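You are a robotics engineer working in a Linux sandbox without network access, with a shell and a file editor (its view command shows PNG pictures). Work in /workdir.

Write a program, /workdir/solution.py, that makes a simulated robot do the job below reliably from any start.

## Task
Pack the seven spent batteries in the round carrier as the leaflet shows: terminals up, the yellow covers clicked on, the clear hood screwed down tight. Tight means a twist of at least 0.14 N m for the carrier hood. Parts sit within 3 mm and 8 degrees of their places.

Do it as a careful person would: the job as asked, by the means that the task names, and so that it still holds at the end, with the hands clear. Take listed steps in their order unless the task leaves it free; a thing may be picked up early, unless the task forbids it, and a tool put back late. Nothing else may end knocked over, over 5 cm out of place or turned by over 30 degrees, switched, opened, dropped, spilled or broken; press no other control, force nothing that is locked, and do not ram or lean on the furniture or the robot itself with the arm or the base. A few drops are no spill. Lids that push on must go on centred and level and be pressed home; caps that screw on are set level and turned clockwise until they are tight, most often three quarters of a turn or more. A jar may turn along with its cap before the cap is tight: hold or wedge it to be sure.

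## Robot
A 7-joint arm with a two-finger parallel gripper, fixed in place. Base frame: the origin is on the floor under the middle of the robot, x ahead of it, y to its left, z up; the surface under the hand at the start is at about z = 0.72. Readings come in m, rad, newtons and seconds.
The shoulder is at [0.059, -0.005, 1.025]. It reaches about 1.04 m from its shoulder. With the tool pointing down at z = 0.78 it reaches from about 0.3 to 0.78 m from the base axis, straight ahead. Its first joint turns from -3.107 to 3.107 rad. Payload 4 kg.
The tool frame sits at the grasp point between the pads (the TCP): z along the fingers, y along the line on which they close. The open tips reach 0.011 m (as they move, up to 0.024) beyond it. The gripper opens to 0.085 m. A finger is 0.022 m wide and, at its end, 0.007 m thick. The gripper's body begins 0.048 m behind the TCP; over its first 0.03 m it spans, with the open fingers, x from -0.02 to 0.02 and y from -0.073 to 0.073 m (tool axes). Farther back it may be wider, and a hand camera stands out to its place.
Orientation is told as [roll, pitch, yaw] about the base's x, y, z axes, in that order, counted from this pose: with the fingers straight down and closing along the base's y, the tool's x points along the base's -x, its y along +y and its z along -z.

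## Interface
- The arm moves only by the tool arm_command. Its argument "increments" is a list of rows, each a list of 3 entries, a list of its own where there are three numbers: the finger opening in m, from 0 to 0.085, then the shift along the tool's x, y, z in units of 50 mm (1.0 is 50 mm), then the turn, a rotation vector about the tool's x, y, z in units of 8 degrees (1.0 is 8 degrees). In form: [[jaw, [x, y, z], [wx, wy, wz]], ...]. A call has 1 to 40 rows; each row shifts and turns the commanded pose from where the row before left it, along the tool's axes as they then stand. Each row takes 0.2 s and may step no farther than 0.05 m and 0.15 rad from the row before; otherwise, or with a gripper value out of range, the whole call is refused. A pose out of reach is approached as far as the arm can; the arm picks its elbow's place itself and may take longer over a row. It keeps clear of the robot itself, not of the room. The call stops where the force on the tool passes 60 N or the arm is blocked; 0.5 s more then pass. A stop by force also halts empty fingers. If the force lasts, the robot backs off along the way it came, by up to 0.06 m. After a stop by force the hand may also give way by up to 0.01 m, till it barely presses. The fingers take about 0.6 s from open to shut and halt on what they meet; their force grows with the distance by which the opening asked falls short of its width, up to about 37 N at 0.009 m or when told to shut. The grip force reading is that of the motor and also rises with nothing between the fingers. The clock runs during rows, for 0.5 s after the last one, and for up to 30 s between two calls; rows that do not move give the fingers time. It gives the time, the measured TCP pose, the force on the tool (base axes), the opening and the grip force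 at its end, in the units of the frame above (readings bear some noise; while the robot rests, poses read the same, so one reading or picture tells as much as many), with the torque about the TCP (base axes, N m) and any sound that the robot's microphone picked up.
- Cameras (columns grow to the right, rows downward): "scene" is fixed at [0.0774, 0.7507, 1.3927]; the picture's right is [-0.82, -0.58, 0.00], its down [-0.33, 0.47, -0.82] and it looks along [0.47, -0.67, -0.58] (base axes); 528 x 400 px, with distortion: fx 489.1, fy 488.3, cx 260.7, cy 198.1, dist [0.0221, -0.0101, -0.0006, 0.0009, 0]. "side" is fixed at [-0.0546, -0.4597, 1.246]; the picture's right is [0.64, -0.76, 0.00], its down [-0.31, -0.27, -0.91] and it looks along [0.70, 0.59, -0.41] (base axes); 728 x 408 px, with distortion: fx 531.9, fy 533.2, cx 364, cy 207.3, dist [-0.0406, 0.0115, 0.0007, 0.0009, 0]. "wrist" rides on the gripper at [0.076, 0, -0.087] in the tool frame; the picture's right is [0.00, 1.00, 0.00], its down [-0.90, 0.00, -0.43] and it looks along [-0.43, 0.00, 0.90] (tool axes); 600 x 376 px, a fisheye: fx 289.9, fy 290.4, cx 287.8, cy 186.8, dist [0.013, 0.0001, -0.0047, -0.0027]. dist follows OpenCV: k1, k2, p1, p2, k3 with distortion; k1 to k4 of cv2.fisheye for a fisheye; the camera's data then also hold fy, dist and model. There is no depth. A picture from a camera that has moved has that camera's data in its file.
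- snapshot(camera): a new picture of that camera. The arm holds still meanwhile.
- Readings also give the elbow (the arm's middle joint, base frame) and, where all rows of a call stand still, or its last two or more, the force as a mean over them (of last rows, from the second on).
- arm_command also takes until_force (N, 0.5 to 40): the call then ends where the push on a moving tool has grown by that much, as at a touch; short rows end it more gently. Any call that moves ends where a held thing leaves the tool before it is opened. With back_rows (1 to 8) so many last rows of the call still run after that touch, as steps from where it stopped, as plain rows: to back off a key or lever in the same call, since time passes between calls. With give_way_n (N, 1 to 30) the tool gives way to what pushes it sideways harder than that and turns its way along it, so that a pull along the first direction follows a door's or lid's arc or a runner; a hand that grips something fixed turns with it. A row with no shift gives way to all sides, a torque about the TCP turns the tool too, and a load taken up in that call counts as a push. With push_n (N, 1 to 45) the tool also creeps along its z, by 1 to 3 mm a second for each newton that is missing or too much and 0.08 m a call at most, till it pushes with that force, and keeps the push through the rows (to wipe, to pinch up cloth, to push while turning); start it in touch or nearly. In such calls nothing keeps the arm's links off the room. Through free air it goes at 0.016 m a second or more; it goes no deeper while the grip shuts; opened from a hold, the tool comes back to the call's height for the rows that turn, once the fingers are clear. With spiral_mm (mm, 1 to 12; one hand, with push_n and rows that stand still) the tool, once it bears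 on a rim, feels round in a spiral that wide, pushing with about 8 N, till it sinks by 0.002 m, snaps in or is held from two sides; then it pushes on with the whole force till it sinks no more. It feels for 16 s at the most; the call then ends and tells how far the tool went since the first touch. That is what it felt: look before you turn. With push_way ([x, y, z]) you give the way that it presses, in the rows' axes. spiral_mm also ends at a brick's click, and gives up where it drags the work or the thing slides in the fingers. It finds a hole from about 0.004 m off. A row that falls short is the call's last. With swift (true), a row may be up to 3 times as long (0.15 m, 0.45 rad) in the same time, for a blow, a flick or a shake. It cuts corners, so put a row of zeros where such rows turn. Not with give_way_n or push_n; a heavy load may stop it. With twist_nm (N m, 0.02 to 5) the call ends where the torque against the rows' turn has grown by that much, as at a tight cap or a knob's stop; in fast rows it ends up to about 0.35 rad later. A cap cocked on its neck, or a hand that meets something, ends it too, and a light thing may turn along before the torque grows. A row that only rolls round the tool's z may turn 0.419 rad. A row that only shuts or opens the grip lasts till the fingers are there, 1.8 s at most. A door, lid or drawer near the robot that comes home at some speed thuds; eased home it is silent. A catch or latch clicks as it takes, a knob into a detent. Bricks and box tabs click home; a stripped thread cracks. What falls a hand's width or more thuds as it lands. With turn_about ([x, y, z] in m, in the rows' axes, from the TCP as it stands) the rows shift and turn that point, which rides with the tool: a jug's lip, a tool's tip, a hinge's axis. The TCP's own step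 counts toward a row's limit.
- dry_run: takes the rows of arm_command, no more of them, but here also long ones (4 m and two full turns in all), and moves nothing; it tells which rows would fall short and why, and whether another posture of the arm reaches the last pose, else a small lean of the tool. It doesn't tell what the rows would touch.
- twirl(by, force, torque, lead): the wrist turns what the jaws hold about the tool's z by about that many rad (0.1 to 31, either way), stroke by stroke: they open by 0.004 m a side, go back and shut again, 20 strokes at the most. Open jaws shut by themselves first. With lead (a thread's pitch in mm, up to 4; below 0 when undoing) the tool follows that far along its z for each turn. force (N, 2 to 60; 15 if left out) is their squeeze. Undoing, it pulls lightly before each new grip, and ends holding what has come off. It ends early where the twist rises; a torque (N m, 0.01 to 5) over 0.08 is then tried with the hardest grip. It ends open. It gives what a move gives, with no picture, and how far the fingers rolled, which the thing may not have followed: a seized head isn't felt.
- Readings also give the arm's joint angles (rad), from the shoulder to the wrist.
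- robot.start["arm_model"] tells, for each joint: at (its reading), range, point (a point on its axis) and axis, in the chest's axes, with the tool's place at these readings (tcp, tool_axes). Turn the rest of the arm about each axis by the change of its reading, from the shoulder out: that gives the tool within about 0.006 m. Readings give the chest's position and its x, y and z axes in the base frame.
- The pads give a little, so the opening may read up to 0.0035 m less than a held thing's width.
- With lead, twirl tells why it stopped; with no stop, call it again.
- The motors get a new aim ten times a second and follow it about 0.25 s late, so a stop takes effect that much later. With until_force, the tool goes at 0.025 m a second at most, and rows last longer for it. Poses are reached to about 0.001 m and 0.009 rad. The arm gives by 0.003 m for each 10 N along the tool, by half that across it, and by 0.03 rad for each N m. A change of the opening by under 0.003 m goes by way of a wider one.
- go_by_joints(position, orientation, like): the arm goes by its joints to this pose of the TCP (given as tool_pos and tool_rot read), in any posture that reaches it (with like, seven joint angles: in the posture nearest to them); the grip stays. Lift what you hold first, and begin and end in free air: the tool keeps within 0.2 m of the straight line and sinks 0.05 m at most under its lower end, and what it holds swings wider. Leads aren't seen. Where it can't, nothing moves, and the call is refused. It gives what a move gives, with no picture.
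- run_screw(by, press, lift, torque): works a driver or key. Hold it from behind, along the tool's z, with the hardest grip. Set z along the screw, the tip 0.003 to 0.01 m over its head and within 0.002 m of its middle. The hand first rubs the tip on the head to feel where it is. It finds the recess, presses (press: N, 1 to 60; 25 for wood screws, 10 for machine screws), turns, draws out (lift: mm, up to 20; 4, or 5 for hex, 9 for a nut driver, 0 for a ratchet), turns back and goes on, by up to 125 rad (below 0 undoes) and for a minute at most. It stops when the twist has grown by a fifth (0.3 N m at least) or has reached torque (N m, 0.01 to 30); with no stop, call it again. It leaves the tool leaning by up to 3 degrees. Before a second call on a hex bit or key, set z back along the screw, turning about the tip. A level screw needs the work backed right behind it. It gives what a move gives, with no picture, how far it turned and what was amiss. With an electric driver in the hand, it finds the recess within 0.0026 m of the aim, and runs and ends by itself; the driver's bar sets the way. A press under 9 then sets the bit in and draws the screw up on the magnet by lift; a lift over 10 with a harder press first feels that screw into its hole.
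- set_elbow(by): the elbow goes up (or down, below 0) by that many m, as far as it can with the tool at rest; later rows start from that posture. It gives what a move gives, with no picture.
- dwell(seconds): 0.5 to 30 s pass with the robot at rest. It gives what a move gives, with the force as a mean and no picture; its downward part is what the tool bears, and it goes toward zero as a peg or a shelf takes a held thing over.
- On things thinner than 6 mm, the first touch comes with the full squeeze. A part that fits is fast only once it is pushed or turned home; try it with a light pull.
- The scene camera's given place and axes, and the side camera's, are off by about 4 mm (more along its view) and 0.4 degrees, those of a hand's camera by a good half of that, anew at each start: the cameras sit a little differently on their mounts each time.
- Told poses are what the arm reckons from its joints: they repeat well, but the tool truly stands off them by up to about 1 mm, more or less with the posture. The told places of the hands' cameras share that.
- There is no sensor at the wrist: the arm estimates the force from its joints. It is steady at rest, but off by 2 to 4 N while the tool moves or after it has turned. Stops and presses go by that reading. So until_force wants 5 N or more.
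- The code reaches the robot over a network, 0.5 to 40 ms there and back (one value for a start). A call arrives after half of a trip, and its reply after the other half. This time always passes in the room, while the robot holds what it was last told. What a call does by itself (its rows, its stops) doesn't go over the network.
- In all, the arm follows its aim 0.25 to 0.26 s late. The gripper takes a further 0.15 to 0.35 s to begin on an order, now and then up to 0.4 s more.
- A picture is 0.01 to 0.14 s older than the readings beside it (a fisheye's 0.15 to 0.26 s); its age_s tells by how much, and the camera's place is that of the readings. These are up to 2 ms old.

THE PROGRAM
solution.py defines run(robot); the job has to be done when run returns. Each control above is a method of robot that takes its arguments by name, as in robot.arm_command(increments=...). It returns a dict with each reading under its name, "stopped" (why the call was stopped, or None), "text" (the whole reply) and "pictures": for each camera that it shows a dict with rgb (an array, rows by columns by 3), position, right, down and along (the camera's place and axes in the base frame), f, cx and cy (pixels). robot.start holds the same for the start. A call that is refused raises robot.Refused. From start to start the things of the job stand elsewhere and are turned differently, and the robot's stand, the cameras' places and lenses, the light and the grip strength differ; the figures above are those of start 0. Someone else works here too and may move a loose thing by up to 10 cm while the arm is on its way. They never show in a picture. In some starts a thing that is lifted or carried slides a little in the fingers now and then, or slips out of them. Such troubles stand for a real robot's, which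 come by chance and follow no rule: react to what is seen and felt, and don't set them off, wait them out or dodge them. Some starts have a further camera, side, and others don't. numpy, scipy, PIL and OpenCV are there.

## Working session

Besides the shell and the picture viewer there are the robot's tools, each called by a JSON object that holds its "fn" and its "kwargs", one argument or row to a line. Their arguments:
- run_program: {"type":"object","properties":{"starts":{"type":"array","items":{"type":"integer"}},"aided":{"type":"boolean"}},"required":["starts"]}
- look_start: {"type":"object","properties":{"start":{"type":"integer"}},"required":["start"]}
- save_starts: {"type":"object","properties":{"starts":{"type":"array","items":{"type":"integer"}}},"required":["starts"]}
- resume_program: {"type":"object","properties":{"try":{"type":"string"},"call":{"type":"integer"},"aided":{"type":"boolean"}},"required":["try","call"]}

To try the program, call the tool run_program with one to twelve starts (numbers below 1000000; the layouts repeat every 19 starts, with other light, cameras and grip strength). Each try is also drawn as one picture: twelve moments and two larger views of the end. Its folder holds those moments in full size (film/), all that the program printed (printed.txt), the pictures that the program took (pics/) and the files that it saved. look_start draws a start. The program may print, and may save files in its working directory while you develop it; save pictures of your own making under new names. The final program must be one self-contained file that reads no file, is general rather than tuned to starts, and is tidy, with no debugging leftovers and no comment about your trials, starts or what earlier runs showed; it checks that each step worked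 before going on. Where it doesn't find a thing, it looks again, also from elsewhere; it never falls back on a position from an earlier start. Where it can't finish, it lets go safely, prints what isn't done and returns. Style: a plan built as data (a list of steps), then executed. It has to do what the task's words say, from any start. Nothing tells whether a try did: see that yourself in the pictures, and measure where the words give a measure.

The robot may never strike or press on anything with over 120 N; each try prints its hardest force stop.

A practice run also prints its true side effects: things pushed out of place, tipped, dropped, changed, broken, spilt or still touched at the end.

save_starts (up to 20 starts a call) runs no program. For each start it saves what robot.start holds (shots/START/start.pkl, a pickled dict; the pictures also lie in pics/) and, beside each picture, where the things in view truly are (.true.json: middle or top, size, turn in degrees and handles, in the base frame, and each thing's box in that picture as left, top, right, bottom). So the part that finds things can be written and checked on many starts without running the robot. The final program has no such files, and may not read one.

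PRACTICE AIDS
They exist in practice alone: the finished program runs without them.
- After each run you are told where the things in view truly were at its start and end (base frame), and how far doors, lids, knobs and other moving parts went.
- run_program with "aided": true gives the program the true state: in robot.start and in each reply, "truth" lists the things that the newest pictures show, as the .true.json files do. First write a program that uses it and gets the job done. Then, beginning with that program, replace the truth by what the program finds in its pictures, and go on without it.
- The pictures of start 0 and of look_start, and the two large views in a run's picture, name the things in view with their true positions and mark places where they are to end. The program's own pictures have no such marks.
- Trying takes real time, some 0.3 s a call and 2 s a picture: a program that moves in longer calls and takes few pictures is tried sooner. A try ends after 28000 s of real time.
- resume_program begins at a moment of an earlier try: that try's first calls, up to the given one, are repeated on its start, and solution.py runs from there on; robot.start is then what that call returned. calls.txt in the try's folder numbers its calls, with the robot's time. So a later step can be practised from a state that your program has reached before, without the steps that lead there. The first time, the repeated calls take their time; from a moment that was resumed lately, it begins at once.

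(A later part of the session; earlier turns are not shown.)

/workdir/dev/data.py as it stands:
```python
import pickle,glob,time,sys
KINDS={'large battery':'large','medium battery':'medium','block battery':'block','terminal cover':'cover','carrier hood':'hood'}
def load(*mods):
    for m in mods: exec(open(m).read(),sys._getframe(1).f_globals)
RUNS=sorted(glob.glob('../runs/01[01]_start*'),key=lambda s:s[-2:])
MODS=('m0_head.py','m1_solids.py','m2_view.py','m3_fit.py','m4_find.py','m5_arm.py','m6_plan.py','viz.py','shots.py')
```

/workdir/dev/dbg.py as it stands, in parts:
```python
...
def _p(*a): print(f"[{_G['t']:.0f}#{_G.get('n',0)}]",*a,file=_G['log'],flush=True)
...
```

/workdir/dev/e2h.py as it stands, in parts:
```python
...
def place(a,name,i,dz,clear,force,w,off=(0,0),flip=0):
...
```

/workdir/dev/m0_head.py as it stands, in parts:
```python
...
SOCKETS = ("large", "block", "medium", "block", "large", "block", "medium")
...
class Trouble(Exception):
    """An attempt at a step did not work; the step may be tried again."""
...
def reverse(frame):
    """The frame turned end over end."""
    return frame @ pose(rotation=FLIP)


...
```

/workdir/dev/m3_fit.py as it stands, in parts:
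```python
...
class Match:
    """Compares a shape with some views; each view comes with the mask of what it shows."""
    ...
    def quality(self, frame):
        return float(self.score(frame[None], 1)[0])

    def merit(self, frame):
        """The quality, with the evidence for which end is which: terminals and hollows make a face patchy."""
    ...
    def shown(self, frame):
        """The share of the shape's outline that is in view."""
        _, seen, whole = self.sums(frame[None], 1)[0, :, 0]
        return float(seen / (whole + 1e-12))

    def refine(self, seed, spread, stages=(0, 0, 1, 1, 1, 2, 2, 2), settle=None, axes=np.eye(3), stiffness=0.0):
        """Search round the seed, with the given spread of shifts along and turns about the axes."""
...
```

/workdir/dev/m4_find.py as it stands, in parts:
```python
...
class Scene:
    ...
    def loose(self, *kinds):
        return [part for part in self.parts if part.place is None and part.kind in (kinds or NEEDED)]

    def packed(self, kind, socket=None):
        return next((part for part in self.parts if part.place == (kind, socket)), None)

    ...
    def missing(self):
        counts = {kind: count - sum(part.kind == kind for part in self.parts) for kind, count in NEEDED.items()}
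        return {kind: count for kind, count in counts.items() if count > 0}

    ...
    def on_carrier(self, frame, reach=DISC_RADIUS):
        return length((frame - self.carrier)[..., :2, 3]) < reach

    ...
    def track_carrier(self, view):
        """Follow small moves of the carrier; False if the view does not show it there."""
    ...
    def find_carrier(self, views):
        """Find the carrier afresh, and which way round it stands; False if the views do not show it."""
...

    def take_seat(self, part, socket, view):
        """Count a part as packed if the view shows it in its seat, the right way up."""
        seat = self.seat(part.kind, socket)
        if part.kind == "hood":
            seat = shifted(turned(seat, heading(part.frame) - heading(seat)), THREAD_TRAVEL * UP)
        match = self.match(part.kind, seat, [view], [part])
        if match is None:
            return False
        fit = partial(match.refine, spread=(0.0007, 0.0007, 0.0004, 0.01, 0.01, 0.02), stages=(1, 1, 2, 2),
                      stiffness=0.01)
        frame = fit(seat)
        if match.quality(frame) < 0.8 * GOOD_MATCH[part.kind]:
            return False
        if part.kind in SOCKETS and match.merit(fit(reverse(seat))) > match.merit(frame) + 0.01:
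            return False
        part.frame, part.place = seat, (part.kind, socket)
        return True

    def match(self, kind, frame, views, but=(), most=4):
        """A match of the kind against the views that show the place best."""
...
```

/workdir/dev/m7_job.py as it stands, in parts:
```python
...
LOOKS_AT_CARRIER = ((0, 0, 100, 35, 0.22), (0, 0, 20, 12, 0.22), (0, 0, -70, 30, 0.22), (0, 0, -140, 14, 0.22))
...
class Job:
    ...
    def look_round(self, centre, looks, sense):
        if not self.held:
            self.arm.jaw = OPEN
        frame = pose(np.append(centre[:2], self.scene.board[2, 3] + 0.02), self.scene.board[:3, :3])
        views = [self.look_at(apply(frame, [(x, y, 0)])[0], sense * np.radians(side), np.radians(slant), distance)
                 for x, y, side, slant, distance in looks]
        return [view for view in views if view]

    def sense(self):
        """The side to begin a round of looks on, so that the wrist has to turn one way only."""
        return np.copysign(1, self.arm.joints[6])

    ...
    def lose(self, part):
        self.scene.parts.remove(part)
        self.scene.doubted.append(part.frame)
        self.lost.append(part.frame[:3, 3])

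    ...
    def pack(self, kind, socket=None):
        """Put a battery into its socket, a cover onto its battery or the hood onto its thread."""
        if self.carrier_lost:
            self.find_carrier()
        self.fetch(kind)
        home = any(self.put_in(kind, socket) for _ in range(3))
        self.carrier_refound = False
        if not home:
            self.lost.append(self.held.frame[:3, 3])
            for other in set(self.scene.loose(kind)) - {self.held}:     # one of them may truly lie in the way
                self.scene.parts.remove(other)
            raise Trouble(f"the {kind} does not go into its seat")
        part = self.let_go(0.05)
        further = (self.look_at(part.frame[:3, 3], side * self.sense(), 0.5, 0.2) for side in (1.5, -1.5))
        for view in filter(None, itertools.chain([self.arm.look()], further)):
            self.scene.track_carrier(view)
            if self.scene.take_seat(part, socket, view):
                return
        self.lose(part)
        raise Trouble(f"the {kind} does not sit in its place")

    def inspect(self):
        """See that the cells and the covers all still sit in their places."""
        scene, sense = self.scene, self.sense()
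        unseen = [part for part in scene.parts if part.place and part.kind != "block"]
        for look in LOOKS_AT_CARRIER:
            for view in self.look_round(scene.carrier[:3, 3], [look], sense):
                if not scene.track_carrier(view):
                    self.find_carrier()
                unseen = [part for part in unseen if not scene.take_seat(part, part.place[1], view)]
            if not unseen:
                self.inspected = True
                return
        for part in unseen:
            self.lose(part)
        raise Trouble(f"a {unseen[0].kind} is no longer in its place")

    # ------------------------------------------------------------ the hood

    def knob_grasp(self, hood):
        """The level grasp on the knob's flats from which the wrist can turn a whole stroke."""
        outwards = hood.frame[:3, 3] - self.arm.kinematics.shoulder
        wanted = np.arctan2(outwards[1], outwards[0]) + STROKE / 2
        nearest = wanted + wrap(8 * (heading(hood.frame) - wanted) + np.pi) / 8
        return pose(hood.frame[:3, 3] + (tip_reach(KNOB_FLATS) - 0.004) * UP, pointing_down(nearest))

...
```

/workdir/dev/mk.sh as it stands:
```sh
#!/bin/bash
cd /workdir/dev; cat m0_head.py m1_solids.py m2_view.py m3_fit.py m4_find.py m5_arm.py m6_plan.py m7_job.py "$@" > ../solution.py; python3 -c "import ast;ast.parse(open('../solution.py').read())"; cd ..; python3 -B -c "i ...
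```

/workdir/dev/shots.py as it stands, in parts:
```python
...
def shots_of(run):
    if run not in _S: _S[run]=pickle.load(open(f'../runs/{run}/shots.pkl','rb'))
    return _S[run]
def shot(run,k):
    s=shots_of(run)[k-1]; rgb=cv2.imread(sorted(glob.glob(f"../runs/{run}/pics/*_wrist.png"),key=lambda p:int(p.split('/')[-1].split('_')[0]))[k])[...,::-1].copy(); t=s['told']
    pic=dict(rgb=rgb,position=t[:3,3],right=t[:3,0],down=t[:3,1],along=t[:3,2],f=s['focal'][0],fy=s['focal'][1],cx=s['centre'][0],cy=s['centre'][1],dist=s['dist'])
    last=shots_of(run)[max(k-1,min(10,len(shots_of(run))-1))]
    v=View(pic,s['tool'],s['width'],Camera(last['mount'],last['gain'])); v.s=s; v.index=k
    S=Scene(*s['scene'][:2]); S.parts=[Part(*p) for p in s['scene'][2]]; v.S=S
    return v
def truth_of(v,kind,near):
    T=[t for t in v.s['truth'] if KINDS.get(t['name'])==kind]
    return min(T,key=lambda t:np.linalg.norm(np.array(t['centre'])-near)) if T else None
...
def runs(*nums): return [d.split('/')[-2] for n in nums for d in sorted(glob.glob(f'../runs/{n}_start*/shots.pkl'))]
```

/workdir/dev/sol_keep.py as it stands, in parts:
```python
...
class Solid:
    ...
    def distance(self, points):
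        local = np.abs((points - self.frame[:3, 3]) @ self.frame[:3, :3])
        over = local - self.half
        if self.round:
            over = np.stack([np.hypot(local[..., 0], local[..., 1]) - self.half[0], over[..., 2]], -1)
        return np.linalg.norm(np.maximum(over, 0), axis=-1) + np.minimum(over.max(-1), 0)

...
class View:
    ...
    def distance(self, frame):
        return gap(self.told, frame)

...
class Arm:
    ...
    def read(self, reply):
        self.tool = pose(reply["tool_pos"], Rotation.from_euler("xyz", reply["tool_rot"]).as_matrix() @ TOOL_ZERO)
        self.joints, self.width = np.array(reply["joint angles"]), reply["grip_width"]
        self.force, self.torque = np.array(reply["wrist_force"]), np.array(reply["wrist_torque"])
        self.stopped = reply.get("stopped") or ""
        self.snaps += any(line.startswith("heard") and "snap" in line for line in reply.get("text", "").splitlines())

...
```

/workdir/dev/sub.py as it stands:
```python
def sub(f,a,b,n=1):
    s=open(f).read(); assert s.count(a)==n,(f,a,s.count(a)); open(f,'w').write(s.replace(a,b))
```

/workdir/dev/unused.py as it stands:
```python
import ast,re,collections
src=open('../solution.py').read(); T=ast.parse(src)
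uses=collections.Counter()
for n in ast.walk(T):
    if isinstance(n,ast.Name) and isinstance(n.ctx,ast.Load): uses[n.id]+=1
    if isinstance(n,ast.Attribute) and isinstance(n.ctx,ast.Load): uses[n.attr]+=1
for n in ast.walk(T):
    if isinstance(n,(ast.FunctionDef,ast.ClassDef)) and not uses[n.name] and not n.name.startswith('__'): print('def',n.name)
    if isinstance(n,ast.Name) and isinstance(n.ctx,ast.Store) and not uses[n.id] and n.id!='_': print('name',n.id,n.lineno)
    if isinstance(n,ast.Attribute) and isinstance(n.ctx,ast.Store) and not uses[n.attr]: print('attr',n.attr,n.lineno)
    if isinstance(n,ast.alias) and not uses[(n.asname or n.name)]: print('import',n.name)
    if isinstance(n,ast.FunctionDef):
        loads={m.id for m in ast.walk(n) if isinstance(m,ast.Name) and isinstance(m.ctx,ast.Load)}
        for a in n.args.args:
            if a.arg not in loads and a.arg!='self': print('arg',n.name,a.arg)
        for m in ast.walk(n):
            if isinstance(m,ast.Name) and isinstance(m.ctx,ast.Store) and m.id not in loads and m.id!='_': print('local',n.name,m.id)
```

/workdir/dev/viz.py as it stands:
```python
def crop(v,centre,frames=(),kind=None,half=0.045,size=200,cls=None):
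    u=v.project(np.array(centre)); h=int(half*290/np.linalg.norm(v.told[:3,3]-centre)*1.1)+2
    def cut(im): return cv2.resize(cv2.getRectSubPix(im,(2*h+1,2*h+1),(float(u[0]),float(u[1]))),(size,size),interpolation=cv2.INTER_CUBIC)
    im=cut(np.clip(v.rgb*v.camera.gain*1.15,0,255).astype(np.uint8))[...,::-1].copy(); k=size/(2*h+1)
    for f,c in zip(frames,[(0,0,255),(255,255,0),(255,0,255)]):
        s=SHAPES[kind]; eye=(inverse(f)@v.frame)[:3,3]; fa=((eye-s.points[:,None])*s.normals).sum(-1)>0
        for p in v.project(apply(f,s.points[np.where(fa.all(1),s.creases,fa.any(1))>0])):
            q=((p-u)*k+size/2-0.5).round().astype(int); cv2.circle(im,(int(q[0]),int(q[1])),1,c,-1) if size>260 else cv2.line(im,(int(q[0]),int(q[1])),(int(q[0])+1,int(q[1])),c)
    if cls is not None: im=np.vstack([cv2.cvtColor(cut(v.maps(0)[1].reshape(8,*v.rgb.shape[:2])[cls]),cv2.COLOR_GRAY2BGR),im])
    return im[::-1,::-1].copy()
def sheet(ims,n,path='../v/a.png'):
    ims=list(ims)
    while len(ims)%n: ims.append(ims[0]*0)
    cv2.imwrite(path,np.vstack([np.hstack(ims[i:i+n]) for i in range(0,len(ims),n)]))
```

```bash
cd /workdir/dev; cat m0_head.py m3_fit.py; cat t46.py
```

```text
"""Pack the battery carrier as its leaflet shows and screw the hood down.

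Everything is found with the hand camera by fitting models of the parts to its pictures.
The job is the list of steps that make_plan() builds; Job.execute() works through it.
Poses are 4 x 4 matrices in the base frame; lengths are in metres, angles in radians.
"""
import itertools
from collections import namedtuple
from dataclasses import dataclass, field
from functools import cached_property, lru_cache, partial

import cv2
import numpy as np
from scipy.optimize import least_squares
from scipy.spatial.transform import Rotation

# ---------------------------------------------------------------- the kit's measures

BENCH_Z = 0.72                      # the told height of the bench; refined by looking
BOARD = (0.21, 0.61, 0.009)         # the board's x points at the leaflet
LEAFLET_FOOT, LEAFLET_BACK = 0.118, 0.31
LEAFLET_HALF_WIDTH, LEAFLET_LENGTH, LEAFLET_LEAN = 0.214, 0.30, np.radians(28)
BENCH_FRONT, WORK_AREA_Y = -0.17, (-0.54, 0.46)

SOCKETS = ("large", "block", "medium", "block", "large", "block", "medium")
SOCKET_RING, DISC_RADIUS = 0.057, 0.088
FLOOR_Z, RIM_Z, POST_Z = 0.010, 0.028, 0.100    # over the carrier's underside
SOCKET_INNER = {"large": (0.0170,), "medium": (0.0132,), "block": (0.01375, 0.00925)}
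SOCKET_WALL = 0.0032

# A part's frame lies in its middle (the hood's: in its knob), z towards its terminals or closed side.
SIZE = {
    "large": (0.0332, 0.0332, 0.0615),
    "medium": (0.0254, 0.0254, 0.0500),
    "block": (0.0265, 0.0175, 0.0485),
    "cover": (0.0310, 0.0222, 0.0165),
    "hood": (0.1690, 0.1690, 0.1000),
}
CELLS = ("large", "medium")
ROUND = CELLS + ("hood",)
COVER_TOP = 0.0045                  # a clicked cover's top over the block battery's terminals
KNOB_FLATS, KNOB_HEIGHT = 0.0333, 0.018
HOOD_DROP = SIZE["hood"][2] - KNOB_HEIGHT / 2   # from the knob's middle down to the hood's rim
HOOD_WALL = 0.073
THREAD_PITCH, THREAD_TRAVEL = 0.00125, 0.005
TIGHT = 0.14                        # N m

UP = np.array([0.0, 0.0, 1.0])
OPEN, SHUT = 0.085, 0.0


class Trouble(Exception):
    """An attempt at a step did not work; the step may be tried again."""


# ---------------------------------------------------------------- poses


def turn(vector):
    return Rotation.from_rotvec(vector).as_matrix()


def turn_vector(matrix):
    return Rotation.from_matrix(matrix).as_rotvec()


def pose(position=(0, 0, 0), rotation=np.eye(3)):
    """Build one pose or a stack of them."""
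    position, rotation = np.asarray(position, float), np.asarray(rotation, float)
    out = np.zeros(np.broadcast_shapes(position.shape[:-1], rotation.shape[:-2]) + (4, 4))
    out[..., :3, :3], out[..., :3, 3], out[..., 3, 3] = rotation, position, 1.0
    return out


def spin(axis, angle):
    """Rotation matrices about the axis with the given index."""
    angle = np.asarray(angle, float)
    i, j = (axis + 1) % 3, (axis + 2) % 3
    out = np.zeros(angle.shape + (3, 3))
    out[..., axis, axis] = 1.0
    out[..., i, i] = out[..., j, j] = np.cos(angle)
    out[..., j, i], out[..., i, j] = np.sin(angle), -np.sin(angle)
    return out


def inverse(frame):
    rotation = np.swapaxes(frame[..., :3, :3], -1, -2)
    return pose(-(rotation @ frame[..., :3, 3:])[..., 0], rotation)


def apply(frame, points):
    """Points (n, 3), given in a frame or in each of a stack of frames, in the base frame."""
    return np.asarray(points) @ np.swapaxes(frame[..., :3, :3], -1, -2) + frame[..., None, :3, 3]


def shifted(frame, shift):
    return pose(frame[..., :3, 3] + shift, frame[..., :3, :3])


def backed_off(tool, distance):
    return shifted(tool, -np.asarray(distance)[..., None] * tool[..., :3, 2])


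def turned(frame, angle):
    """The frame turned about its own z."""
    return frame @ pose(rotation=spin(2, angle))


def heading(frame):
    return np.arctan2(frame[..., 1, 0], frame[..., 0, 0])


def tilt(frame):
    return np.arccos(np.clip(frame[..., 2, 2], -1, 1))


def length(vector):
    return np.sqrt(np.einsum("...i,...i", vector, vector))


def unit(vector):
    return vector / (length(vector)[..., None] + 1e-12)


def wrap(angle):
    return (angle + np.pi) % (2 * np.pi) - np.pi


def gap(a, b):
    return length(a[..., :3, 3] - b[..., :3, 3])


def grid(*axes):
    return np.array(list(itertools.product(*axes)), float)


FLIP = spin(0, np.pi)               # turns an upright frame into a tool that points down


def reverse(frame):
    """The frame turned end over end."""
    return frame @ pose(rotation=FLIP)


def pointing_down(camera_heading, pitch=0.0):
    """Tool axes with the hand camera on the given side; a negative pitch lowers the camera."""
    return spin(2, camera_heading) @ FLIP @ spin(1, pitch)


# ---------------------------------------------------------------- fitting shapes to pictures

# Edges carry a point, a step along them, the normals and colours of the faces to their left and
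# right, and their weight as a crease. Spots are samples of faces: point, area vector and colour.
Shape = namedtuple("Shape", "points steps normals colours creases spots areas spot_colours")
RANDOM = np.random.default_rng(0)


def polygon(radius, corners=24, centre=(0, 0)):
    angles = 2 * np.pi * np.arange(corners) / corners
    return centre + radius * np.column_stack([np.cos(angles), np.sin(angles)])


def rectangle(half_x, half_y):
    return np.array([(1, -1), (1, 1), (-1, 1), (-1, -1)]) * [half_x, half_y]


def along(start, end, spacing):
    count = max(1, round(np.linalg.norm(end - start) / spacing))
    return [(start + (end - start) * (i + 0.5) / count, (end - start) / count) for i in range(count)]


def sides_of(outline, z):
    corners = np.column_stack([outline, np.full(len(outline), z)])
    return list(zip(corners, np.roll(corners, -1, 0)))


def marking(outline, z, left, right=NONE, normal=UP, spacing=0.005, weight=1.0):
    """The edges of an outline that is drawn on a level face."""
    return [(point, step, (normal, normal), (left, right), weight)
            for start, end in sides_of(outline, z) for point, step in along(start, end, spacing)], []


def prism(outline, levels, colours, ends, spacing=0.005):
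    """The edges and spots of an upright prism; colours are given by band, or by band and side."""
    count, edges, spots = len(outline), [], []
    colours = np.broadcast_to(np.reshape(colours, (len(levels) - 1, -1)), (len(levels) - 1, count))
    middle = outline.mean(0)
    for side, (start, end) in enumerate(sides_of(outline, 0.0)):
        normal = unit(np.cross(end - start, UP))
        before = unit(np.cross(start - np.append(outline[side - 1], 0), UP))
        faces = [(-UP, ends[0])] + [(normal, colour) for colour in colours[:, side]] + [(UP, ends[1])]
        for z, below, above in zip(levels, faces, faces[1:]):
            weight = 1.0 if below[1] != above[1] else 0.4 * (z in (levels[0], levels[-1]))
            edges += [(point + z * UP, step, (above[0], below[0]), (above[1], below[1]), weight)
                      for point, step in along(start, end, spacing) if weight]
        for band, (low, high) in enumerate(zip(levels, levels[1:])):
            pair = colours[band, side - 1], colours[band, side]
            for rise, step in along(low * UP, high * UP, 1.5 * spacing):
                edges.append((start + rise, step, (before, normal), pair, 0.4 * (count <= 8)))
                spots += [(point + rise, np.cross(width, step), pair[1])
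                          for point, width in along(start, end, 1.5 * spacing)]
        for point, width in along(start, end, 1.5 * spacing):
            spoke = point - np.append(middle, 0)
            for z, normal, colour in (levels[0], -UP, ends[0]), (levels[-1], UP, ends[1]):
                spots.append((point - 0.3 * spoke + z * UP, normal * np.cross(spoke, width)[2] / 2, colour))
    return edges, spots


def shape_of(*pieces):
    edges = [edge for piece in pieces for edge in piece[0]]
    spots = [spot for piece in pieces for spot in piece[1] if spot[2] != NONE]
    return Shape(*(np.array(column, np.float32) for rows in (edges, spots) for column in zip(*rows)))


def cell_shape(kind, colour):
    radius, _, half = np.array(SIZE[kind]) / 2
    shoulder = half - 0.002
    levels = -half, shoulder - 0.42 * half, shoulder
    return shape_of(prism(polygon(radius), levels, (colour, SILVER), (SILVER, SILVER)))


def block_shape():
    x, y, half = np.array(SIZE["block"]) / 2 - (0.0004, 0.0005, 0.0002)     # less its rounded edges
    shoulder = half - 0.003
    terminals = [marking(polygon(0.0033, 10, (side * 0.0064, 0)), half - 0.0002, SILVER, BLACK) for side in (1, -1)]
    return shape_of(prism(rectangle(x, y), (-half, shoulder - 0.009, shoulder),
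                          [(BLACK,) * 4, (BLACK, SILVER) * 2], (BLACK, BLACK), 0.0035), *terminals)


def cover_shape():
    x, y, half = np.array(SIZE["cover"]) / 2
    return shape_of(prism(rectangle(x, y), (-half, half), YELLOW, (YELLOW, YELLOW), 0.0035))


def hood_shape():
    radius, half = SIZE["hood"][0] / 2, KNOB_HEIGHT / 2
    knob = polygon(KNOB_FLATS / 2 / np.cos(np.pi / 8), 8)
    wall = prism(polygon(radius, 36), (-HOOD_DROP, HOOD_WALL - HOOD_DROP), NONE, (NONE, NONE), 0.015)
    return shape_of(prism(knob, (-half, half), RED, (RED, RED), 0.0035), wall)


def socket_outline(index, half):
    outline = polygon(half[0], 18) if SOCKETS[index] in ROUND else rectangle(*half[:2])
    return apply(socket_frame(index), np.column_stack([outline, np.zeros(len(outline))]))[:, :2]


def carrier_shape():
    rims = [marking(socket_outline(index, np.add(SOCKET_INNER[kind], wall))[::sense], RIM_Z, RED, spacing=0.006)
            for index, kind in enumerate(SOCKETS) for wall, sense in ((SOCKET_WALL, 1), (0, -1))]
    return shape_of(*rims, prism(polygon(DISC_RADIUS, 60), (0, 0.008), BLACK, (NONE, BLACK), 0.01))


def packed_shape():
    """What shows of the packed carrier through the hood: the covers and the tops of the cells."""
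    pieces = []
    for index, kind in enumerate(SOCKETS):
        top = FLOOR_Z + SIZE[kind][2]
        if kind in CELLS:
            pieces.append(marking(socket_outline(index, np.array(SIZE[kind]) / 2), top - 0.002, NONE))
        else:
            levels = top + COVER_TOP - np.array([SIZE["cover"][2], 0])
            pieces.append(prism(socket_outline(index, np.array(SIZE["cover"]) / 2), levels, YELLOW, (YELLOW, YELLOW)))
    return shape_of(*pieces)


SHAPES = {
    "large": cell_shape("large", BLUE),
    "medium": cell_shape("medium", GREEN),
    "block": block_shape(),
    "cover": cover_shape(),
    "hood": hood_shape(),
    "carrier": carrier_shape(),
    "packed": packed_shape(),
    "board": shape_of(prism(rectangle(BOARD[0] / 2, BOARD[1] / 2), (-BOARD[2], 0), NONE, (NONE, WOOD), 0.012)),
}

# From coarse to fine: the blur, and the weights of contrast, colour change and face colour.
STAGES = ((0.003, (0.40, 0.30, 0.30)), (0.0012, (0.60, 0.20, 0.20)), (0.0, (0.80, 0.12, 0.08)))
# For a part's top face: the ratio of dark to light above which it is plain, and the worth of its being patchy.
PATCHY = {"block": (0.6, 0.5), "cover": (0.7, -0.5)}


def leftward(steps):
    return unit(steps[..., ::-1] * np.float32([1, -1]))


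def evidence(view, mask, shape, frames, blur):
    """For each frame and each of three cues: its sum, the weight in view and the whole weight."""
    local = (inverse(view.frame) @ frames).astype(np.float32)
    eye = inverse(local)[:, :3, 3].astype(np.float32)
    pixel = np.linalg.norm(eye[0]) / view.focal[0]
    level = int(np.clip(np.round(np.log2(max(blur / pixel, 1))), 0, 2))

    facing = np.einsum("fk,esk->fes", eye, shape.normals) > (shape.points[:, None] * shape.normals).sum(-1)
    weight = np.where(facing.all(-1), shape.creases, facing.any(-1))
    used = weight.any(0)
    facing, colours, points = facing[:, used], shape.colours[used], shape.points[used]
    pixels = view.lens(apply(local, points))
    steps = 10 * (view.lens(apply(local, points + 0.1 * shape.steps[used])) - pixels)
    weight = weight[:, used] * length(steps)
    reach = np.float32(2 ** level)
    sides = [pixels + sense * reach * leftward(steps) for sense in (1, -1)]
    ends = [pixels + sense * reach * unit(steps) for sense in (1, -1)]
    left, right, ahead, behind = (sample(view.maps(level)[0], place) for place in sides + ends)
    contrast = np.maximum(length(left - right) - 0.8 * length(ahead - behind), 0)
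    if blur:
        contrast = (contrast / (0.05 * length(left + right) + 4)) ** 2
    else:
        contrast /= 0.1 * length(left + right) + 10
    change = coloured = 0
    for face in (0, 1):
        own = facing[..., face] & (colours[:, face] != NONE) & ~(facing.all(-1) & (colours[:, 0] == colours[:, 1]))
        inside, outside = (view.likeness(side, colours[:, face], level) for side in (sides[face], sides[1 - face]))
        change, coloured = change + own * (inside - outside), coloured + own
    seen = sample(mask, pixels)

    sight = eye[:, None] - shape.spots
    area = np.maximum((sight * shape.areas).sum(-1), 0) / length(sight) ** 3
    spots = view.lens(apply(local, shape.spots))
    cues = ((contrast / (contrast + 1), weight, seen),
            (change / np.maximum(coloured, 1), weight * (coloured > 0), seen),
            (view.likeness(spots, shape.spot_colours, level), area * pixel, sample(mask, spots)))
    return np.array([[(value * share * shown).sum(-1), (share * shown).sum(-1), share.sum(-1)]
                     for value, share, shown in cues])


class Match:
    """Compares a shape with some views; each view comes with the mask of what it shows."""

    def __init__(self, kind, sights):
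        self.kind, self.sights = kind, sights

    def sums(self, frames, stage):
        return sum(evidence(view, mask, SHAPES[self.kind], frames, STAGES[stage][0]) for view, mask in self.sights)

    def score(self, frames, stage):
        total, seen, whole = np.moveaxis(self.sums(frames, stage), 1, 0)
        return np.array(STAGES[stage][1]) @ (total / (0.95 * seen + 0.05 * whole + 1e-12))

    def quality(self, frame):
        return float(self.score(frame[None], 1)[0])

    def merit(self, frame):
        """The quality, with the evidence for which end is which: terminals and hollows make a face patchy."""
        if self.kind not in PATCHY:
            return self.quality(frame)
        face = apply(frame, grid(np.linspace(-0.7, 0.7, 9), np.linspace(-0.7, 0.7, 7), [0.95]) * SIZE[self.kind] / 2)
        (even, worth), total, weight = PATCHY[self.kind], 0.0, 2.0
        for view, mask in self.sights:
            pixels, facing = view.project(face), unit((view.told - frame)[:3, 3]) @ frame[:3, 2]
            if facing > 0.3 and sample(mask, pixels).all():
                dark, light = np.percentile(sample(view.maps(0)[0], pixels).sum(1), (10, 90))
                share = facing ** 2 / view.distance(frame)
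                total, weight = total + share * (even - dark / (light + 1e-6)), weight + share
        return self.quality(frame) + worth * total / weight

    def prominence(self, frame):
        """How many times better the shape matches in this pose than a little beside it."""
        beside = shifted(frame, np.column_stack([polygon(0.008, 12), np.zeros(12)]))
        return self.quality(frame) / max(np.median(self.score(beside, 1)), 0.005)

    def shown(self, frame):
        """The share of the shape's outline that is in view."""
        _, seen, whole = self.sums(frame[None], 1)[0, :, 0]
        return float(seen / (whole + 1e-12))

    def refine(self, seed, spread, stages=(0, 0, 1, 1, 1, 2, 2, 2), settle=None, axes=np.eye(3), stiffness=0.0):
        """Search round the seed, with the given spread of shifts along and turns about the axes."""
        spread = np.array(spread)
        free = np.flatnonzero(spread)

        def frames_at(draws):
            moves = np.zeros((len(draws), 6))
            moves[:, free] = draws * spread[free]
            frames = pose(seed[:3, 3] + moves[:, :3] @ axes.T, turn(moves[:, 3:] @ axes.T) @ seed[:3, :3])
            return settle(frames) if settle else frames

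        count = 16 * len(free)
        shares = np.log(count // 5 + 1) - np.log(np.arange(1, count // 5 + 1))
        shares /= shares.sum()
        mean, scatter = np.zeros(len(free)), np.eye(len(free))
        for stage in stages:
            draws = RANDOM.multivariate_normal(mean, scatter, count)
            draws[0] = mean
            scores = self.score(frames_at(draws), stage) - stiffness * np.log1p(draws ** 2).sum(1)
            best = draws[np.argsort(-scores)[:len(shares)]]
            scatter = 0.2 * scatter + 0.8 * (shares * (best - mean).T) @ (best - mean)
            mean = shares @ best
        return frames_at(mean[None])[0]


def rim_edges(view, carrier, reach):
    """Where the picture shows the sockets' rims: model points, pixels and the normals there."""
    shape = SHAPES["carrier"]
    rims = shape.colours[:, 0] == RED
    points = shape.points[rims]
    pixels = view.project(apply(carrier, points))
    normals = leftward(view.project(apply(carrier, points + 0.1 * shape.steps[rims])) - pixels)
    offsets = np.arange(-reach - 0.75, reach + 0.8, 0.25)
    red = cv2.GaussianBlur(np.float32(view.rgb[..., 0]), (0, 0), 0.6)
    profile = sample(red, pixels[:, None] + offsets[:, None] * normals[:, None])
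    slope = profile[:, 4:] - profile[:, :-4]
    peak = slope[:, 1:-1].argmax(1) + 1
    before, at, after = (slope[np.arange(len(peak)), peak + shift] for shift in (-1, 0, 1))
    found = offsets[peak + 2] + 0.125 * (before - after) / np.minimum(before - 2 * at + after, -1e-6)
    good = (at >= np.maximum(before, after)) & (at > 6) & (sample(view.clear, pixels) > 0)
    return points[good], (pixels + found[:, None] * normals)[good], normals[good]


def calibrate(views, rough):
    """Fit the camera's mount and the carrier to views from all round; gives the carrier and the miss in pixels."""
    seen_at = [Match("carrier", [(view, view.clear)]).refine(rough, (0.004, 0.004, 0.002, 0, 0, 0.03))
               for view in views]
    spreads = np.r_[[0.003] * 3, [0.005] * 3, 0.05, 0.05, 0.002, 0.2, [0.0004] * 3 * len(views)]
    fit, first = np.zeros(len(spreads)), pose(np.append(rough[:2, 3], BENCH_Z + BOARD[2]), rough[:3, :3])

    def unpack(scaled):
        values = scaled * spreads
        carrier = pose(first[:3, 3] + values[6:9], spin(2, heading(first) + values[9]))
        return pose(values[:3], turn(values[3:6])), carrier, shifted(carrier, values[10:].reshape(-1, 3))

    def misses(scaled, edges):
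        mount, _, carriers = unpack(scaled)
        offsets = [(view.lens(apply(inverse(view.told @ mount) @ frame, points)) - pixels) * normals
                   for view, frame, (points, pixels, normals) in zip(views, carriers, edges)]
        return np.append(np.vstack(offsets).sum(1), scaled)

    for reach in (2.0, 1.5):
        edges = [rim_edges(view, frame, reach) for view, frame in zip(views, seen_at)]
        fit = least_squares(misses, fit, args=(edges,), loss="soft_l1", f_scale=0.5, max_nfev=12).x
        views[0].camera.mount, carrier, seen_at = unpack(fit)
    return carrier, float(np.median(np.abs(misses(fit, edges))))


def fit_hold(kind, hold, view):
    """How a part sits in the fingers: about as it was gripped, unless the view shows it slid or reversed."""
    match, seed, axes = Match(kind, [(view, view.clear)]), view.tool @ hold, view.tool[:3, :3]
    close = partial(match.refine, spread=(0.001, 0.0006, 0.0004, 0, 0.02, 0), stages=(1, 1, 2, 2, 2, 2), axes=axes,
                    stiffness=0.01)
    slid = partial(match.refine, spread=(0.004, 0.001, 0.005, 0, 0.12, 0), axes=axes, stiffness=0.003)

    def best_near(start):
        frames = np.array([fit(start) for fit in (close, slid, slid, slid)])
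        facing = np.abs((frames[:, :3, 2] * unit((view.told - frames)[:, :3, 3])).sum(1))
        end_on = (kind in SOCKETS) & (facing > 0.96)        # one face alone matches too easily
        doubts = 4 * gap(frames, seed) + (0.02 + 0.3 * end_on) * [0, 1, 1, 1]
        best = (match.score(frames, 2) - doubts).argmax()
        return frames[best], match.merit(frames[best]) - doubts[best]

    frame, merit = best_near(seed)
    if kind in SOCKETS:
        rival, its_merit = best_near(reverse(seed))
        frame = rival if its_merit > merit + 0.05 else frame
    return inverse(view.tool) @ frame
from data import *
load(*MODS)
import collections
C=collections.defaultdict(list)
for run in runs('014','015','016','017','019'):
    for k,s in enumerate(shots_of(run),1):
        if s['by']!='look_at' or s['held'] or not s['scene']: continue
        v=shot(run,k); S=v.S
        if k<11 or v.distance(S.carrier)>.3 or Match('carrier',[(v,v.clear)]).shown(S.carrier)<.9: continue
        if any(S.on_carrier(p.frame,.12) for p in S.loose('hood')) or 'hood' in S.missing(): continue
        S.track_carrier(v)
        for so,kind in enumerate(SOCKETS):
            if kind=='block': continue
            seat=S.seat(kind,so); p=S.packed(kind,so); m=S.match(kind,seat,[v],[p])
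            if m is None or not s['truth']: continue
            t=truth_of(v,kind,seat[:3,3]); there=t is not None and np.linalg.norm(t['centre']-seat[:3,3])<.005
            f=m.refine(seat,(0.0007, 0.0007, 0.0004, 0.01, 0.01, 0.02),(1, 1, 2, 2),stiffness=0.01)
            C[kind,bool(there)].append((m.quality(f),m.shown(f),m.merit(f)-m.merit(reverse(f))))
for key,L in sorted(C.items()):
    L=np.array(L); print(key,len(L),np.percentile(L[:,0],[0,1,5,25,50,75,95,99,100]).round(2),np.percentile(L[:,2],[0,1,5,50]).round(3)); 
    if not key[1]: print(L[np.argsort(-L[:,0])[:8]].round(2).tolist())
```

```bash
cd /workdir/dev; export OMP_NUM_THREADS=1 OPENBLAS_NUM_THREADS=1; cat shots.py dbg.py; cat > t47.py <<'E'
from data import *
load(*MODS)
import collections
C=collections.defaultdict(list)
for run in runs('014','015','016','017','019'):
    group=[]
    def flush():
        if len(group)<2: return
        S=group[-1].S
        for n in (2,4):
          if len(group)<n: continue
          vs=group[-n:] if n==4 else [group[0],group[-1]]
          for so,kind in enumerate(SOCKETS):
            if kind=='block': continue
            seat=S.seat(kind,so); p=S.packed(kind,so); m=S.match(kind,seat,vs,[p])
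            if m is None: continue
            ts=[truth_of(v,kind,seat[:3,3]) for v in vs]
            there=any(t is not None and np.linalg.norm(t['centre']-seat[:3,3])<.005 for t in ts)
            f=m.refine(seat,(0.0007, 0.0007, 0.0004, 0.01, 0.01, 0.02),(1, 1, 2, 2),stiffness=0.01)
            C[kind,n,bool(there)].append((m.quality(f),len(m.sights),m.merit(f)-m.merit(reverse(f))))
    last=-5
    for k,s in enumerate(shots_of(run),1):
        if s['by']!='look_at' or s['held'] or not s['scene'] or not s['truth']: continue
        v=shot(run,k); S=v.S
        if k<11 or v.distance(S.carrier)>.3 or Match('carrier',[(v,v.clear)]).shown(S.carrier)<.9: continue
        if any(S.on_carrier(p.frame,.12) for p in S.loose('hood')) or 'hood' in S.missing(): continue
        S.track_carrier(v)
        if k!=last+1: flush(); group=[]
        group.append(v); last=k
    flush()
for key,L in sorted(C.items()):
    L=np.array(L); print(key,len(L),np.percentile(L[:,0],[0,1,5,25,50,75,95,99,100]).round(2),np.percentile(L[:,2],[0,1,5,50]).round(3)); 
    if not key[2]: print(L[np.argsort(-L[:,0])[:8]].round(2).tolist())
E
timeout 550 python3 t47.py
```

```text
import json
_S={}
def shots_of(run):
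    if run not in _S: _S[run]=pickle.load(open(f'../runs/{run}/shots.pkl','rb'))
    return _S[run]
def shot(run,k):
    s=shots_of(run)[k-1]; rgb=cv2.imread(sorted(glob.glob(f"../runs/{run}/pics/*_wrist.png"),key=lambda p:int(p.split('/')[-1].split('_')[0]))[k])[...,::-1].copy(); t=s['told']
    pic=dict(rgb=rgb,position=t[:3,3],right=t[:3,0],down=t[:3,1],along=t[:3,2],f=s['focal'][0],fy=s['focal'][1],cx=s['centre'][0],cy=s['centre'][1],dist=s['dist'])
    last=shots_of(run)[max(k-1,min(10,len(shots_of(run))-1))]
    v=View(pic,s['tool'],s['width'],Camera(last['mount'],last['gain'])); v.s=s; v.index=k
    S=Scene(*s['scene'][:2]); S.parts=[Part(*p) for p in s['scene'][2]]; v.S=S
    return v
def truth_of(v,kind,near):
    T=[t for t in v.s['truth'] if KINDS.get(t['name'])==kind]
    return min(T,key=lambda t:np.linalg.norm(np.array(t['centre'])-near)) if T else None
def whole(v): return np.clip(v.rgb*v.camera.gain*1.1,0,255).astype(np.uint8)[::-1,::-1,::-1].copy()
def runs(*nums): return [d.split('/')[-2] for n in nums for d in sorted(glob.glob(f'../runs/{n}_start*/shots.pkl'))]


# ================================================================ DEV ONLY
import pickle, time, traceback, resource
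_KINDS={'large battery':'large','medium battery':'medium','block battery':'block','terminal cover':'cover','carrier hood':'hood','battery carrier':'carrier'}
_G=dict(truth=None,shots=[],t=0,log=open('log.txt','w'),job=None)
def _p(*a): print(f"[{_G['t']:.0f}#{_G.get('n',0)}]",*a,file=_G['log'],flush=True)
def _mm(v): return '('+' '.join(f'{x*1000:.1f}' for x in v)+')'
def _err(kind,f):
    T=[t for t in _G['truth'] or [] if _KINDS.get(t['name'])==kind and 'size' in t]
    if not T: return ''
    c=f[:3,3]+{'hood':-0.041,'carrier':0.05}.get(kind,0)*f[:3,2]
    t=min(T,key=lambda t:np.linalg.norm(c-t['centre'])); per={'hood':45}.get(kind,180)
    dy=(np.degrees(heading(f))-t['yaw']-90*(kind=='carrier')+per/2)%per-per/2
    return f"err{_mm(c-t['centre'])} tilt {np.degrees(tilt(f)):.0f}/{t['tilt']}"+(f" dyaw {dy:.0f}" if kind not in CELLS else '')
class _Rob:
    def __init__(s,r): s.r=r; s.start=r.start; s.Refused=r.Refused; _G['truth']=r.start.get('truth')
    def __getattr__(s,name):
        def f(**k):
            try: o=getattr(s.r,name)(**k)
            except s.Refused as e: _p('REFUSED',name,str(e)[:60],_G['job'].arm.joints.round(2),np.round(k.get('like',0),2)); raise
            _G['n']=_G.get('n',0)+1; _G['t']=o.get('t',_G['t'])
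            if name=='snapshot': _G['truth']=o.get('truth')
            else:
                g={a:b for a,b in k.items() if a in('push_n','twist_nm','spiral_mm')}
                heard=[l for l in o['text'].split('\n') if l.startswith(('heard','the tool went'))]
                if g or heard or o['stopped']:
                    _p('    ',name[:4],g or '',f"z={o['tool_pos'][2]} F={o['wrist_force']} Tz={o['wrist_torque'][2]} w={o['grip_width']} ff={o['finger_force']}",*heard,(o['stopped'] or '')[:48])
            return o
        return f
def _wrap(cls,name,after=None,before=None):
    old=getattr(cls,name) if cls else globals()[name]
    def new(*a,**k):
        b=before(*a,**k) if before else None
        r=old(*a,**k)
        if after: after(r,b,*a,**k)
        return r
    setattr(cls,name,new) if cls else globals().__setitem__(name,new)
def _shot(v,b,arm):
    j=_G['job']; S=j.scene; v.index=len(_G['shots'])+1
    _G['shots'].append(dict(told=v.told,tool=v.tool,width=arm.width,focal=v.focal,centre=v.centre,dist=v.distortion,mount=arm.camera.mount,gain=arm.camera.gain,truth=_G['truth'],n=_G['n'],
        by=traceback.extract_stack()[-3].name,held=(j.held.kind,j.grasp.hold) if j.held else None,
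        scene=(S.carrier,S.board,[(p.kind,p.frame,p.quality,[],p.place) for p in S.parts]) if S else None))
_wrap(Arm,'look',_shot)
_wrap(None,'calibrate',lambda r,b,vs,c:_p('calib',round(r[1],2),_err('carrier',r[0]),_mm(vs[0].camera.mount[:3,3])))
_wrap(Scene,'find_parts',lambda r,b,S,vs,*a,**k:[_p('find',len(vs),'views; missing',S.missing())]+[_p('   ',p.kind,p.frame[:3,3].round(3),f'q={p.quality:.2f} tilt {np.degrees(tilt(p.frame)):.0f}',_err(p.kind,p.frame)) for p in S.parts if p not in b],lambda S,vs,*a,**k:list(S.parts))
_wrap(Scene,'sharpen',lambda r,b,S,p,v:_p(f' sharpen pic{v.index}',p.kind,r,p.frame[:3,3].round(3),'moved',_mm((p.frame-b)[:3,3]),f"q={Match(p.kind,[(v,v.clear)]).quality(p.frame):.2f} tilt {np.degrees(tilt(p.frame)):.0f}",_err(p.kind,p.frame)),lambda S,p,v:p.frame)
_wrap(Scene,'gone',lambda r,b,S,v:r and _p(f' gone pic{v.index}',[(p.kind,p.frame[:3,3].round(3)) for p in r]))
_wrap(Scene,'track_carrier',lambda r,b,S,v:_p(f'  carrier pic{v.index}',r,'moved',_mm((S.carrier-b)[:3,3]),f"q={S.carrier_match([v]).quality(S.carrier):.2f} shown={S.carrier_match([v]).shown(S.carrier):.2f}",_err('carrier',S.carrier)),lambda S,v:S.carrier)
_wrap(Scene,'find_carrier',lambda r,b,S,vs:_p('find_carrier',r,S.carrier[:3,3].round(3),round(np.degrees(heading(S.carrier))),round(S.carrier_match(vs).quality(S.carrier),2)))
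_wrap(Scene,'track_knob',lambda r,b,S,h,v:_p(f'  knob pic{v.index}',r,'moved',_mm((h.frame-b)[:3,3]),round(np.degrees(wrap(heading(h.frame)-heading(b)))),'off seat',_mm((h.frame-S.seat('hood'))[:3,3]),f"q={Match('hood',[(v,v.clear)]).quality(h.frame):.2f}",_err('hood',h.frame)),lambda S,h,v:h.frame)
_wrap(Scene,'take_seat',lambda r,b,S,p,s,v:_p(f'  seated pic{v.index}',r,f"q={(S.match(p.kind,p.frame,[v],[p]) or Match(p.kind,[(v,v.clear)])).quality(p.frame):.2f}",_err(p.kind,p.frame)))
_wrap(None,'fit_hold',lambda r,b,k,h,v:_p(f'  hold pic{v.index}',_mm((r-h)[:3,3]),f"pitch {np.degrees(turn_vector(r[:3,:3]@h[:3,:3].T)[1]):.1f} q={Match(k,[(v,v.clear)]).quality(v.tool@r):.2f}",_err(k,v.tool@r)))
_wrap(Job,'pick',lambda r,b,j,k:_p(f" picked d{j.grasp.detours:.0f} cost {j.grasp.cost:.1f} w={j.arm.width} tooltilt {np.degrees(np.arccos(min(1,-j.grasp.tool[2,2]))):.0f}"))
_wrap(Job,'lower',lambda r,b,j,g,e:_p(f"  lowered short={(j.arm.tool-g)[2,3]*1000:.1f} lateral",_mm((j.arm.tool-g)[:2,3])))
_wrap(Job,'pack',None,lambda j,k,s=None:_p('PACK',k,s))
_wrap(Job,'put_down',None,lambda j:_p(' put_down'))
_wrap(Job,'search',None,lambda j:_p('SEARCH',j.scene.missing(),np.round(j.lost,3).tolist()))
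_wrap(Arm,'grip',lambda r,b,a,o:o==KNOB_OPENING and _G['job'].screwed and _p('  torque',round(b-a.torque[2],2),'turns',round(_G['job'].screwed/6.283,2)),lambda a,o:a.torque[2])
_ti=Trouble.__init__
Trouble.__init__=lambda s,m:(_p('TROUBLE',m),_ti(s,m))[1]
def run(robot):
    job=_G['job']=Job(_Rob(robot)); job.first_view.index=0
    try: job.execute(make_plan(job))
    finally:
        pickle.dump(_G['shots'],open('shots.pkl','wb')); _p('cpu',round(time.process_time()),'MB',resource.getrusage(0).ru_maxrss//1024)
('large', 2, False) 6 [0.12 0.13 0.13 0.15 0.21 0.21 0.21 0.22 0.22] [-0.066 -0.066 -0.064 -0.048]
[[0.22, 2.0, -0.05], [0.21, 2.0, -0.05], [0.21, 2.0, -0.07], [0.2, 2.0, -0.06], [0.14, 2.0, -0.02], [0.12, 2.0, -0.02]]
('large', 2, True) 130 [0.52 0.52 0.56 0.6  0.65 0.67 0.7  0.72 0.75] [0.033 0.038 0.076 0.118]
('large', 4, False) 4 [0.23 0.23 0.23 0.25 0.26 0.26 0.27 0.27 0.27] [-0.06  -0.06  -0.059 -0.055]
[[0.27, 4.0, -0.04], [0.26, 4.0, -0.06], [0.25, 4.0, -0.05], [0.23, 4.0, -0.06]]
('large', 4, True) 50 [0.64 0.64 0.65 0.68 0.69 0.7  0.71 0.71 0.71] [0.08  0.083 0.091 0.107]
('medium', 2, False) 11 [0.13 0.13 0.15 0.19 0.27 0.32 0.36 0.37 0.37] [-0.071 -0.071 -0.071 -0.017]
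[[0.37, 2.0, -0.02], [0.35, 2.0, 0.03], [0.32, 2.0, -0.01], [0.32, 2.0, -0.03], [0.31, 2.0, -0.01], [0.27, 2.0, -0.02], [0.19, 2.0, -0.02], [0.19, 2.0, 0.01]]
('medium', 2, True) 125 [0.51 0.55 0.58 0.61 0.64 0.65 0.67 0.71 0.75] [0.03  0.046 0.069 0.102]
('medium', 4, False) 1 [0.22 0.22 0.22 0.22 0.22 0.22 0.22 0.22 0.22] [-0.035 -0.035 -0.035 -0.035]
[[0.22, 4.0, -0.03]]
('medium', 4, True) 53 [0.58 0.6  0.62 0.62 0.64 0.66 0.67 0.69 0.69] [0.072 0.077 0.086 0.102]
```

```bash
cd /workdir/dev; export OMP_NUM_THREADS=1 OPENBLAS_NUM_THREADS=1; cat > e14.py <<'E'
from sub import sub
sub('m4_find.py','''    def take_seat(self, part, socket, view):
        """Count a part as packed if the view shows it in its seat, the right way up."""''','''    def take_seat(self, part, socket, views):
        """Count a part as packed if the views show it in its seat, the right way up."""''')
sub('m4_find.py','match = self.match(part.kind, seat, [view], [part])','match = self.match(part.kind, seat, views, [part])')
sub('m7_job.py','if self.scene.take_seat(part, socket, view):','if self.scene.take_seat(part, socket, [view]):')
s=open('m7_job.py').read()
a=s.index('    def inspect(self):'); b=s.index('    # ------------------------------------------------------------ the hood')
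s=s[:a]+'''    def inspect(self):
        """See from all round that the cells and the covers still sit in their places."""
        scene = self.scene
        views = self.look_round(scene.carrier[:3, 3], LOOKS_AT_CARRIER, self.sense())
        views = [view for view in views if scene.track_carrier(view)]
        if len(views) < 2:
            self.find_carrier()
            raise Trouble("the carrier has moved")
        astray = [part for part in scene.parts
                  if part.place and part.kind != "block" and not scene.take_seat(part, part.place[1], views)]
        for part in astray:
            self.lose(part)
        if astray:
            raise Trouble(f"a {astray[0].kind} is no longer in its place")
        self.inspected = True

'''+s[b:]
open('m7_job.py','w').write(s)
sub('dbg.py','''lambda r,b,S,p,s,v:_p(f'  seated pic{v.index}',r,f"q={(S.match(p.kind,p.frame,[v],[p]) or Match(p.kind,[(v,v.clear)])).quality(p.frame):.2f}"''','''lambda r,b,S,p,s,vs:_p(f'  seated pic{[v.index for v in vs]}',p.kind,r,f"q={(S.match(p.kind,p.frame,vs,[p]) or Match(p.kind,[(vs[0],vs[0].clear)])).quality(p.frame):.2f}"''')
E
python3 e14.py; ./mk.sh dbg.py; awk 'length>120' m[0-7]*.py; python3 unused.py; cat brief.sh
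```

```text
def run
arg _shot b
def run
#!/bin/bash
# brief.sh RUN : the notable lines of each start's log
for d in /workdir/runs/$1_start*; do echo "== ${d##*/} $(tail -1 $d/log.txt)"; grep -v "carrier pic.* True" $d/log.txt | grep "TROUBLE\|gone\|False\|SEARCH\|find_carrier False\|missing {'\|heard: [^s]\|torque \(-\|[0-9]\)\|lowered short=\([4-9]\|[0-9][0-9]\)\|Error" | cut -c1-${2:-130}; done
```

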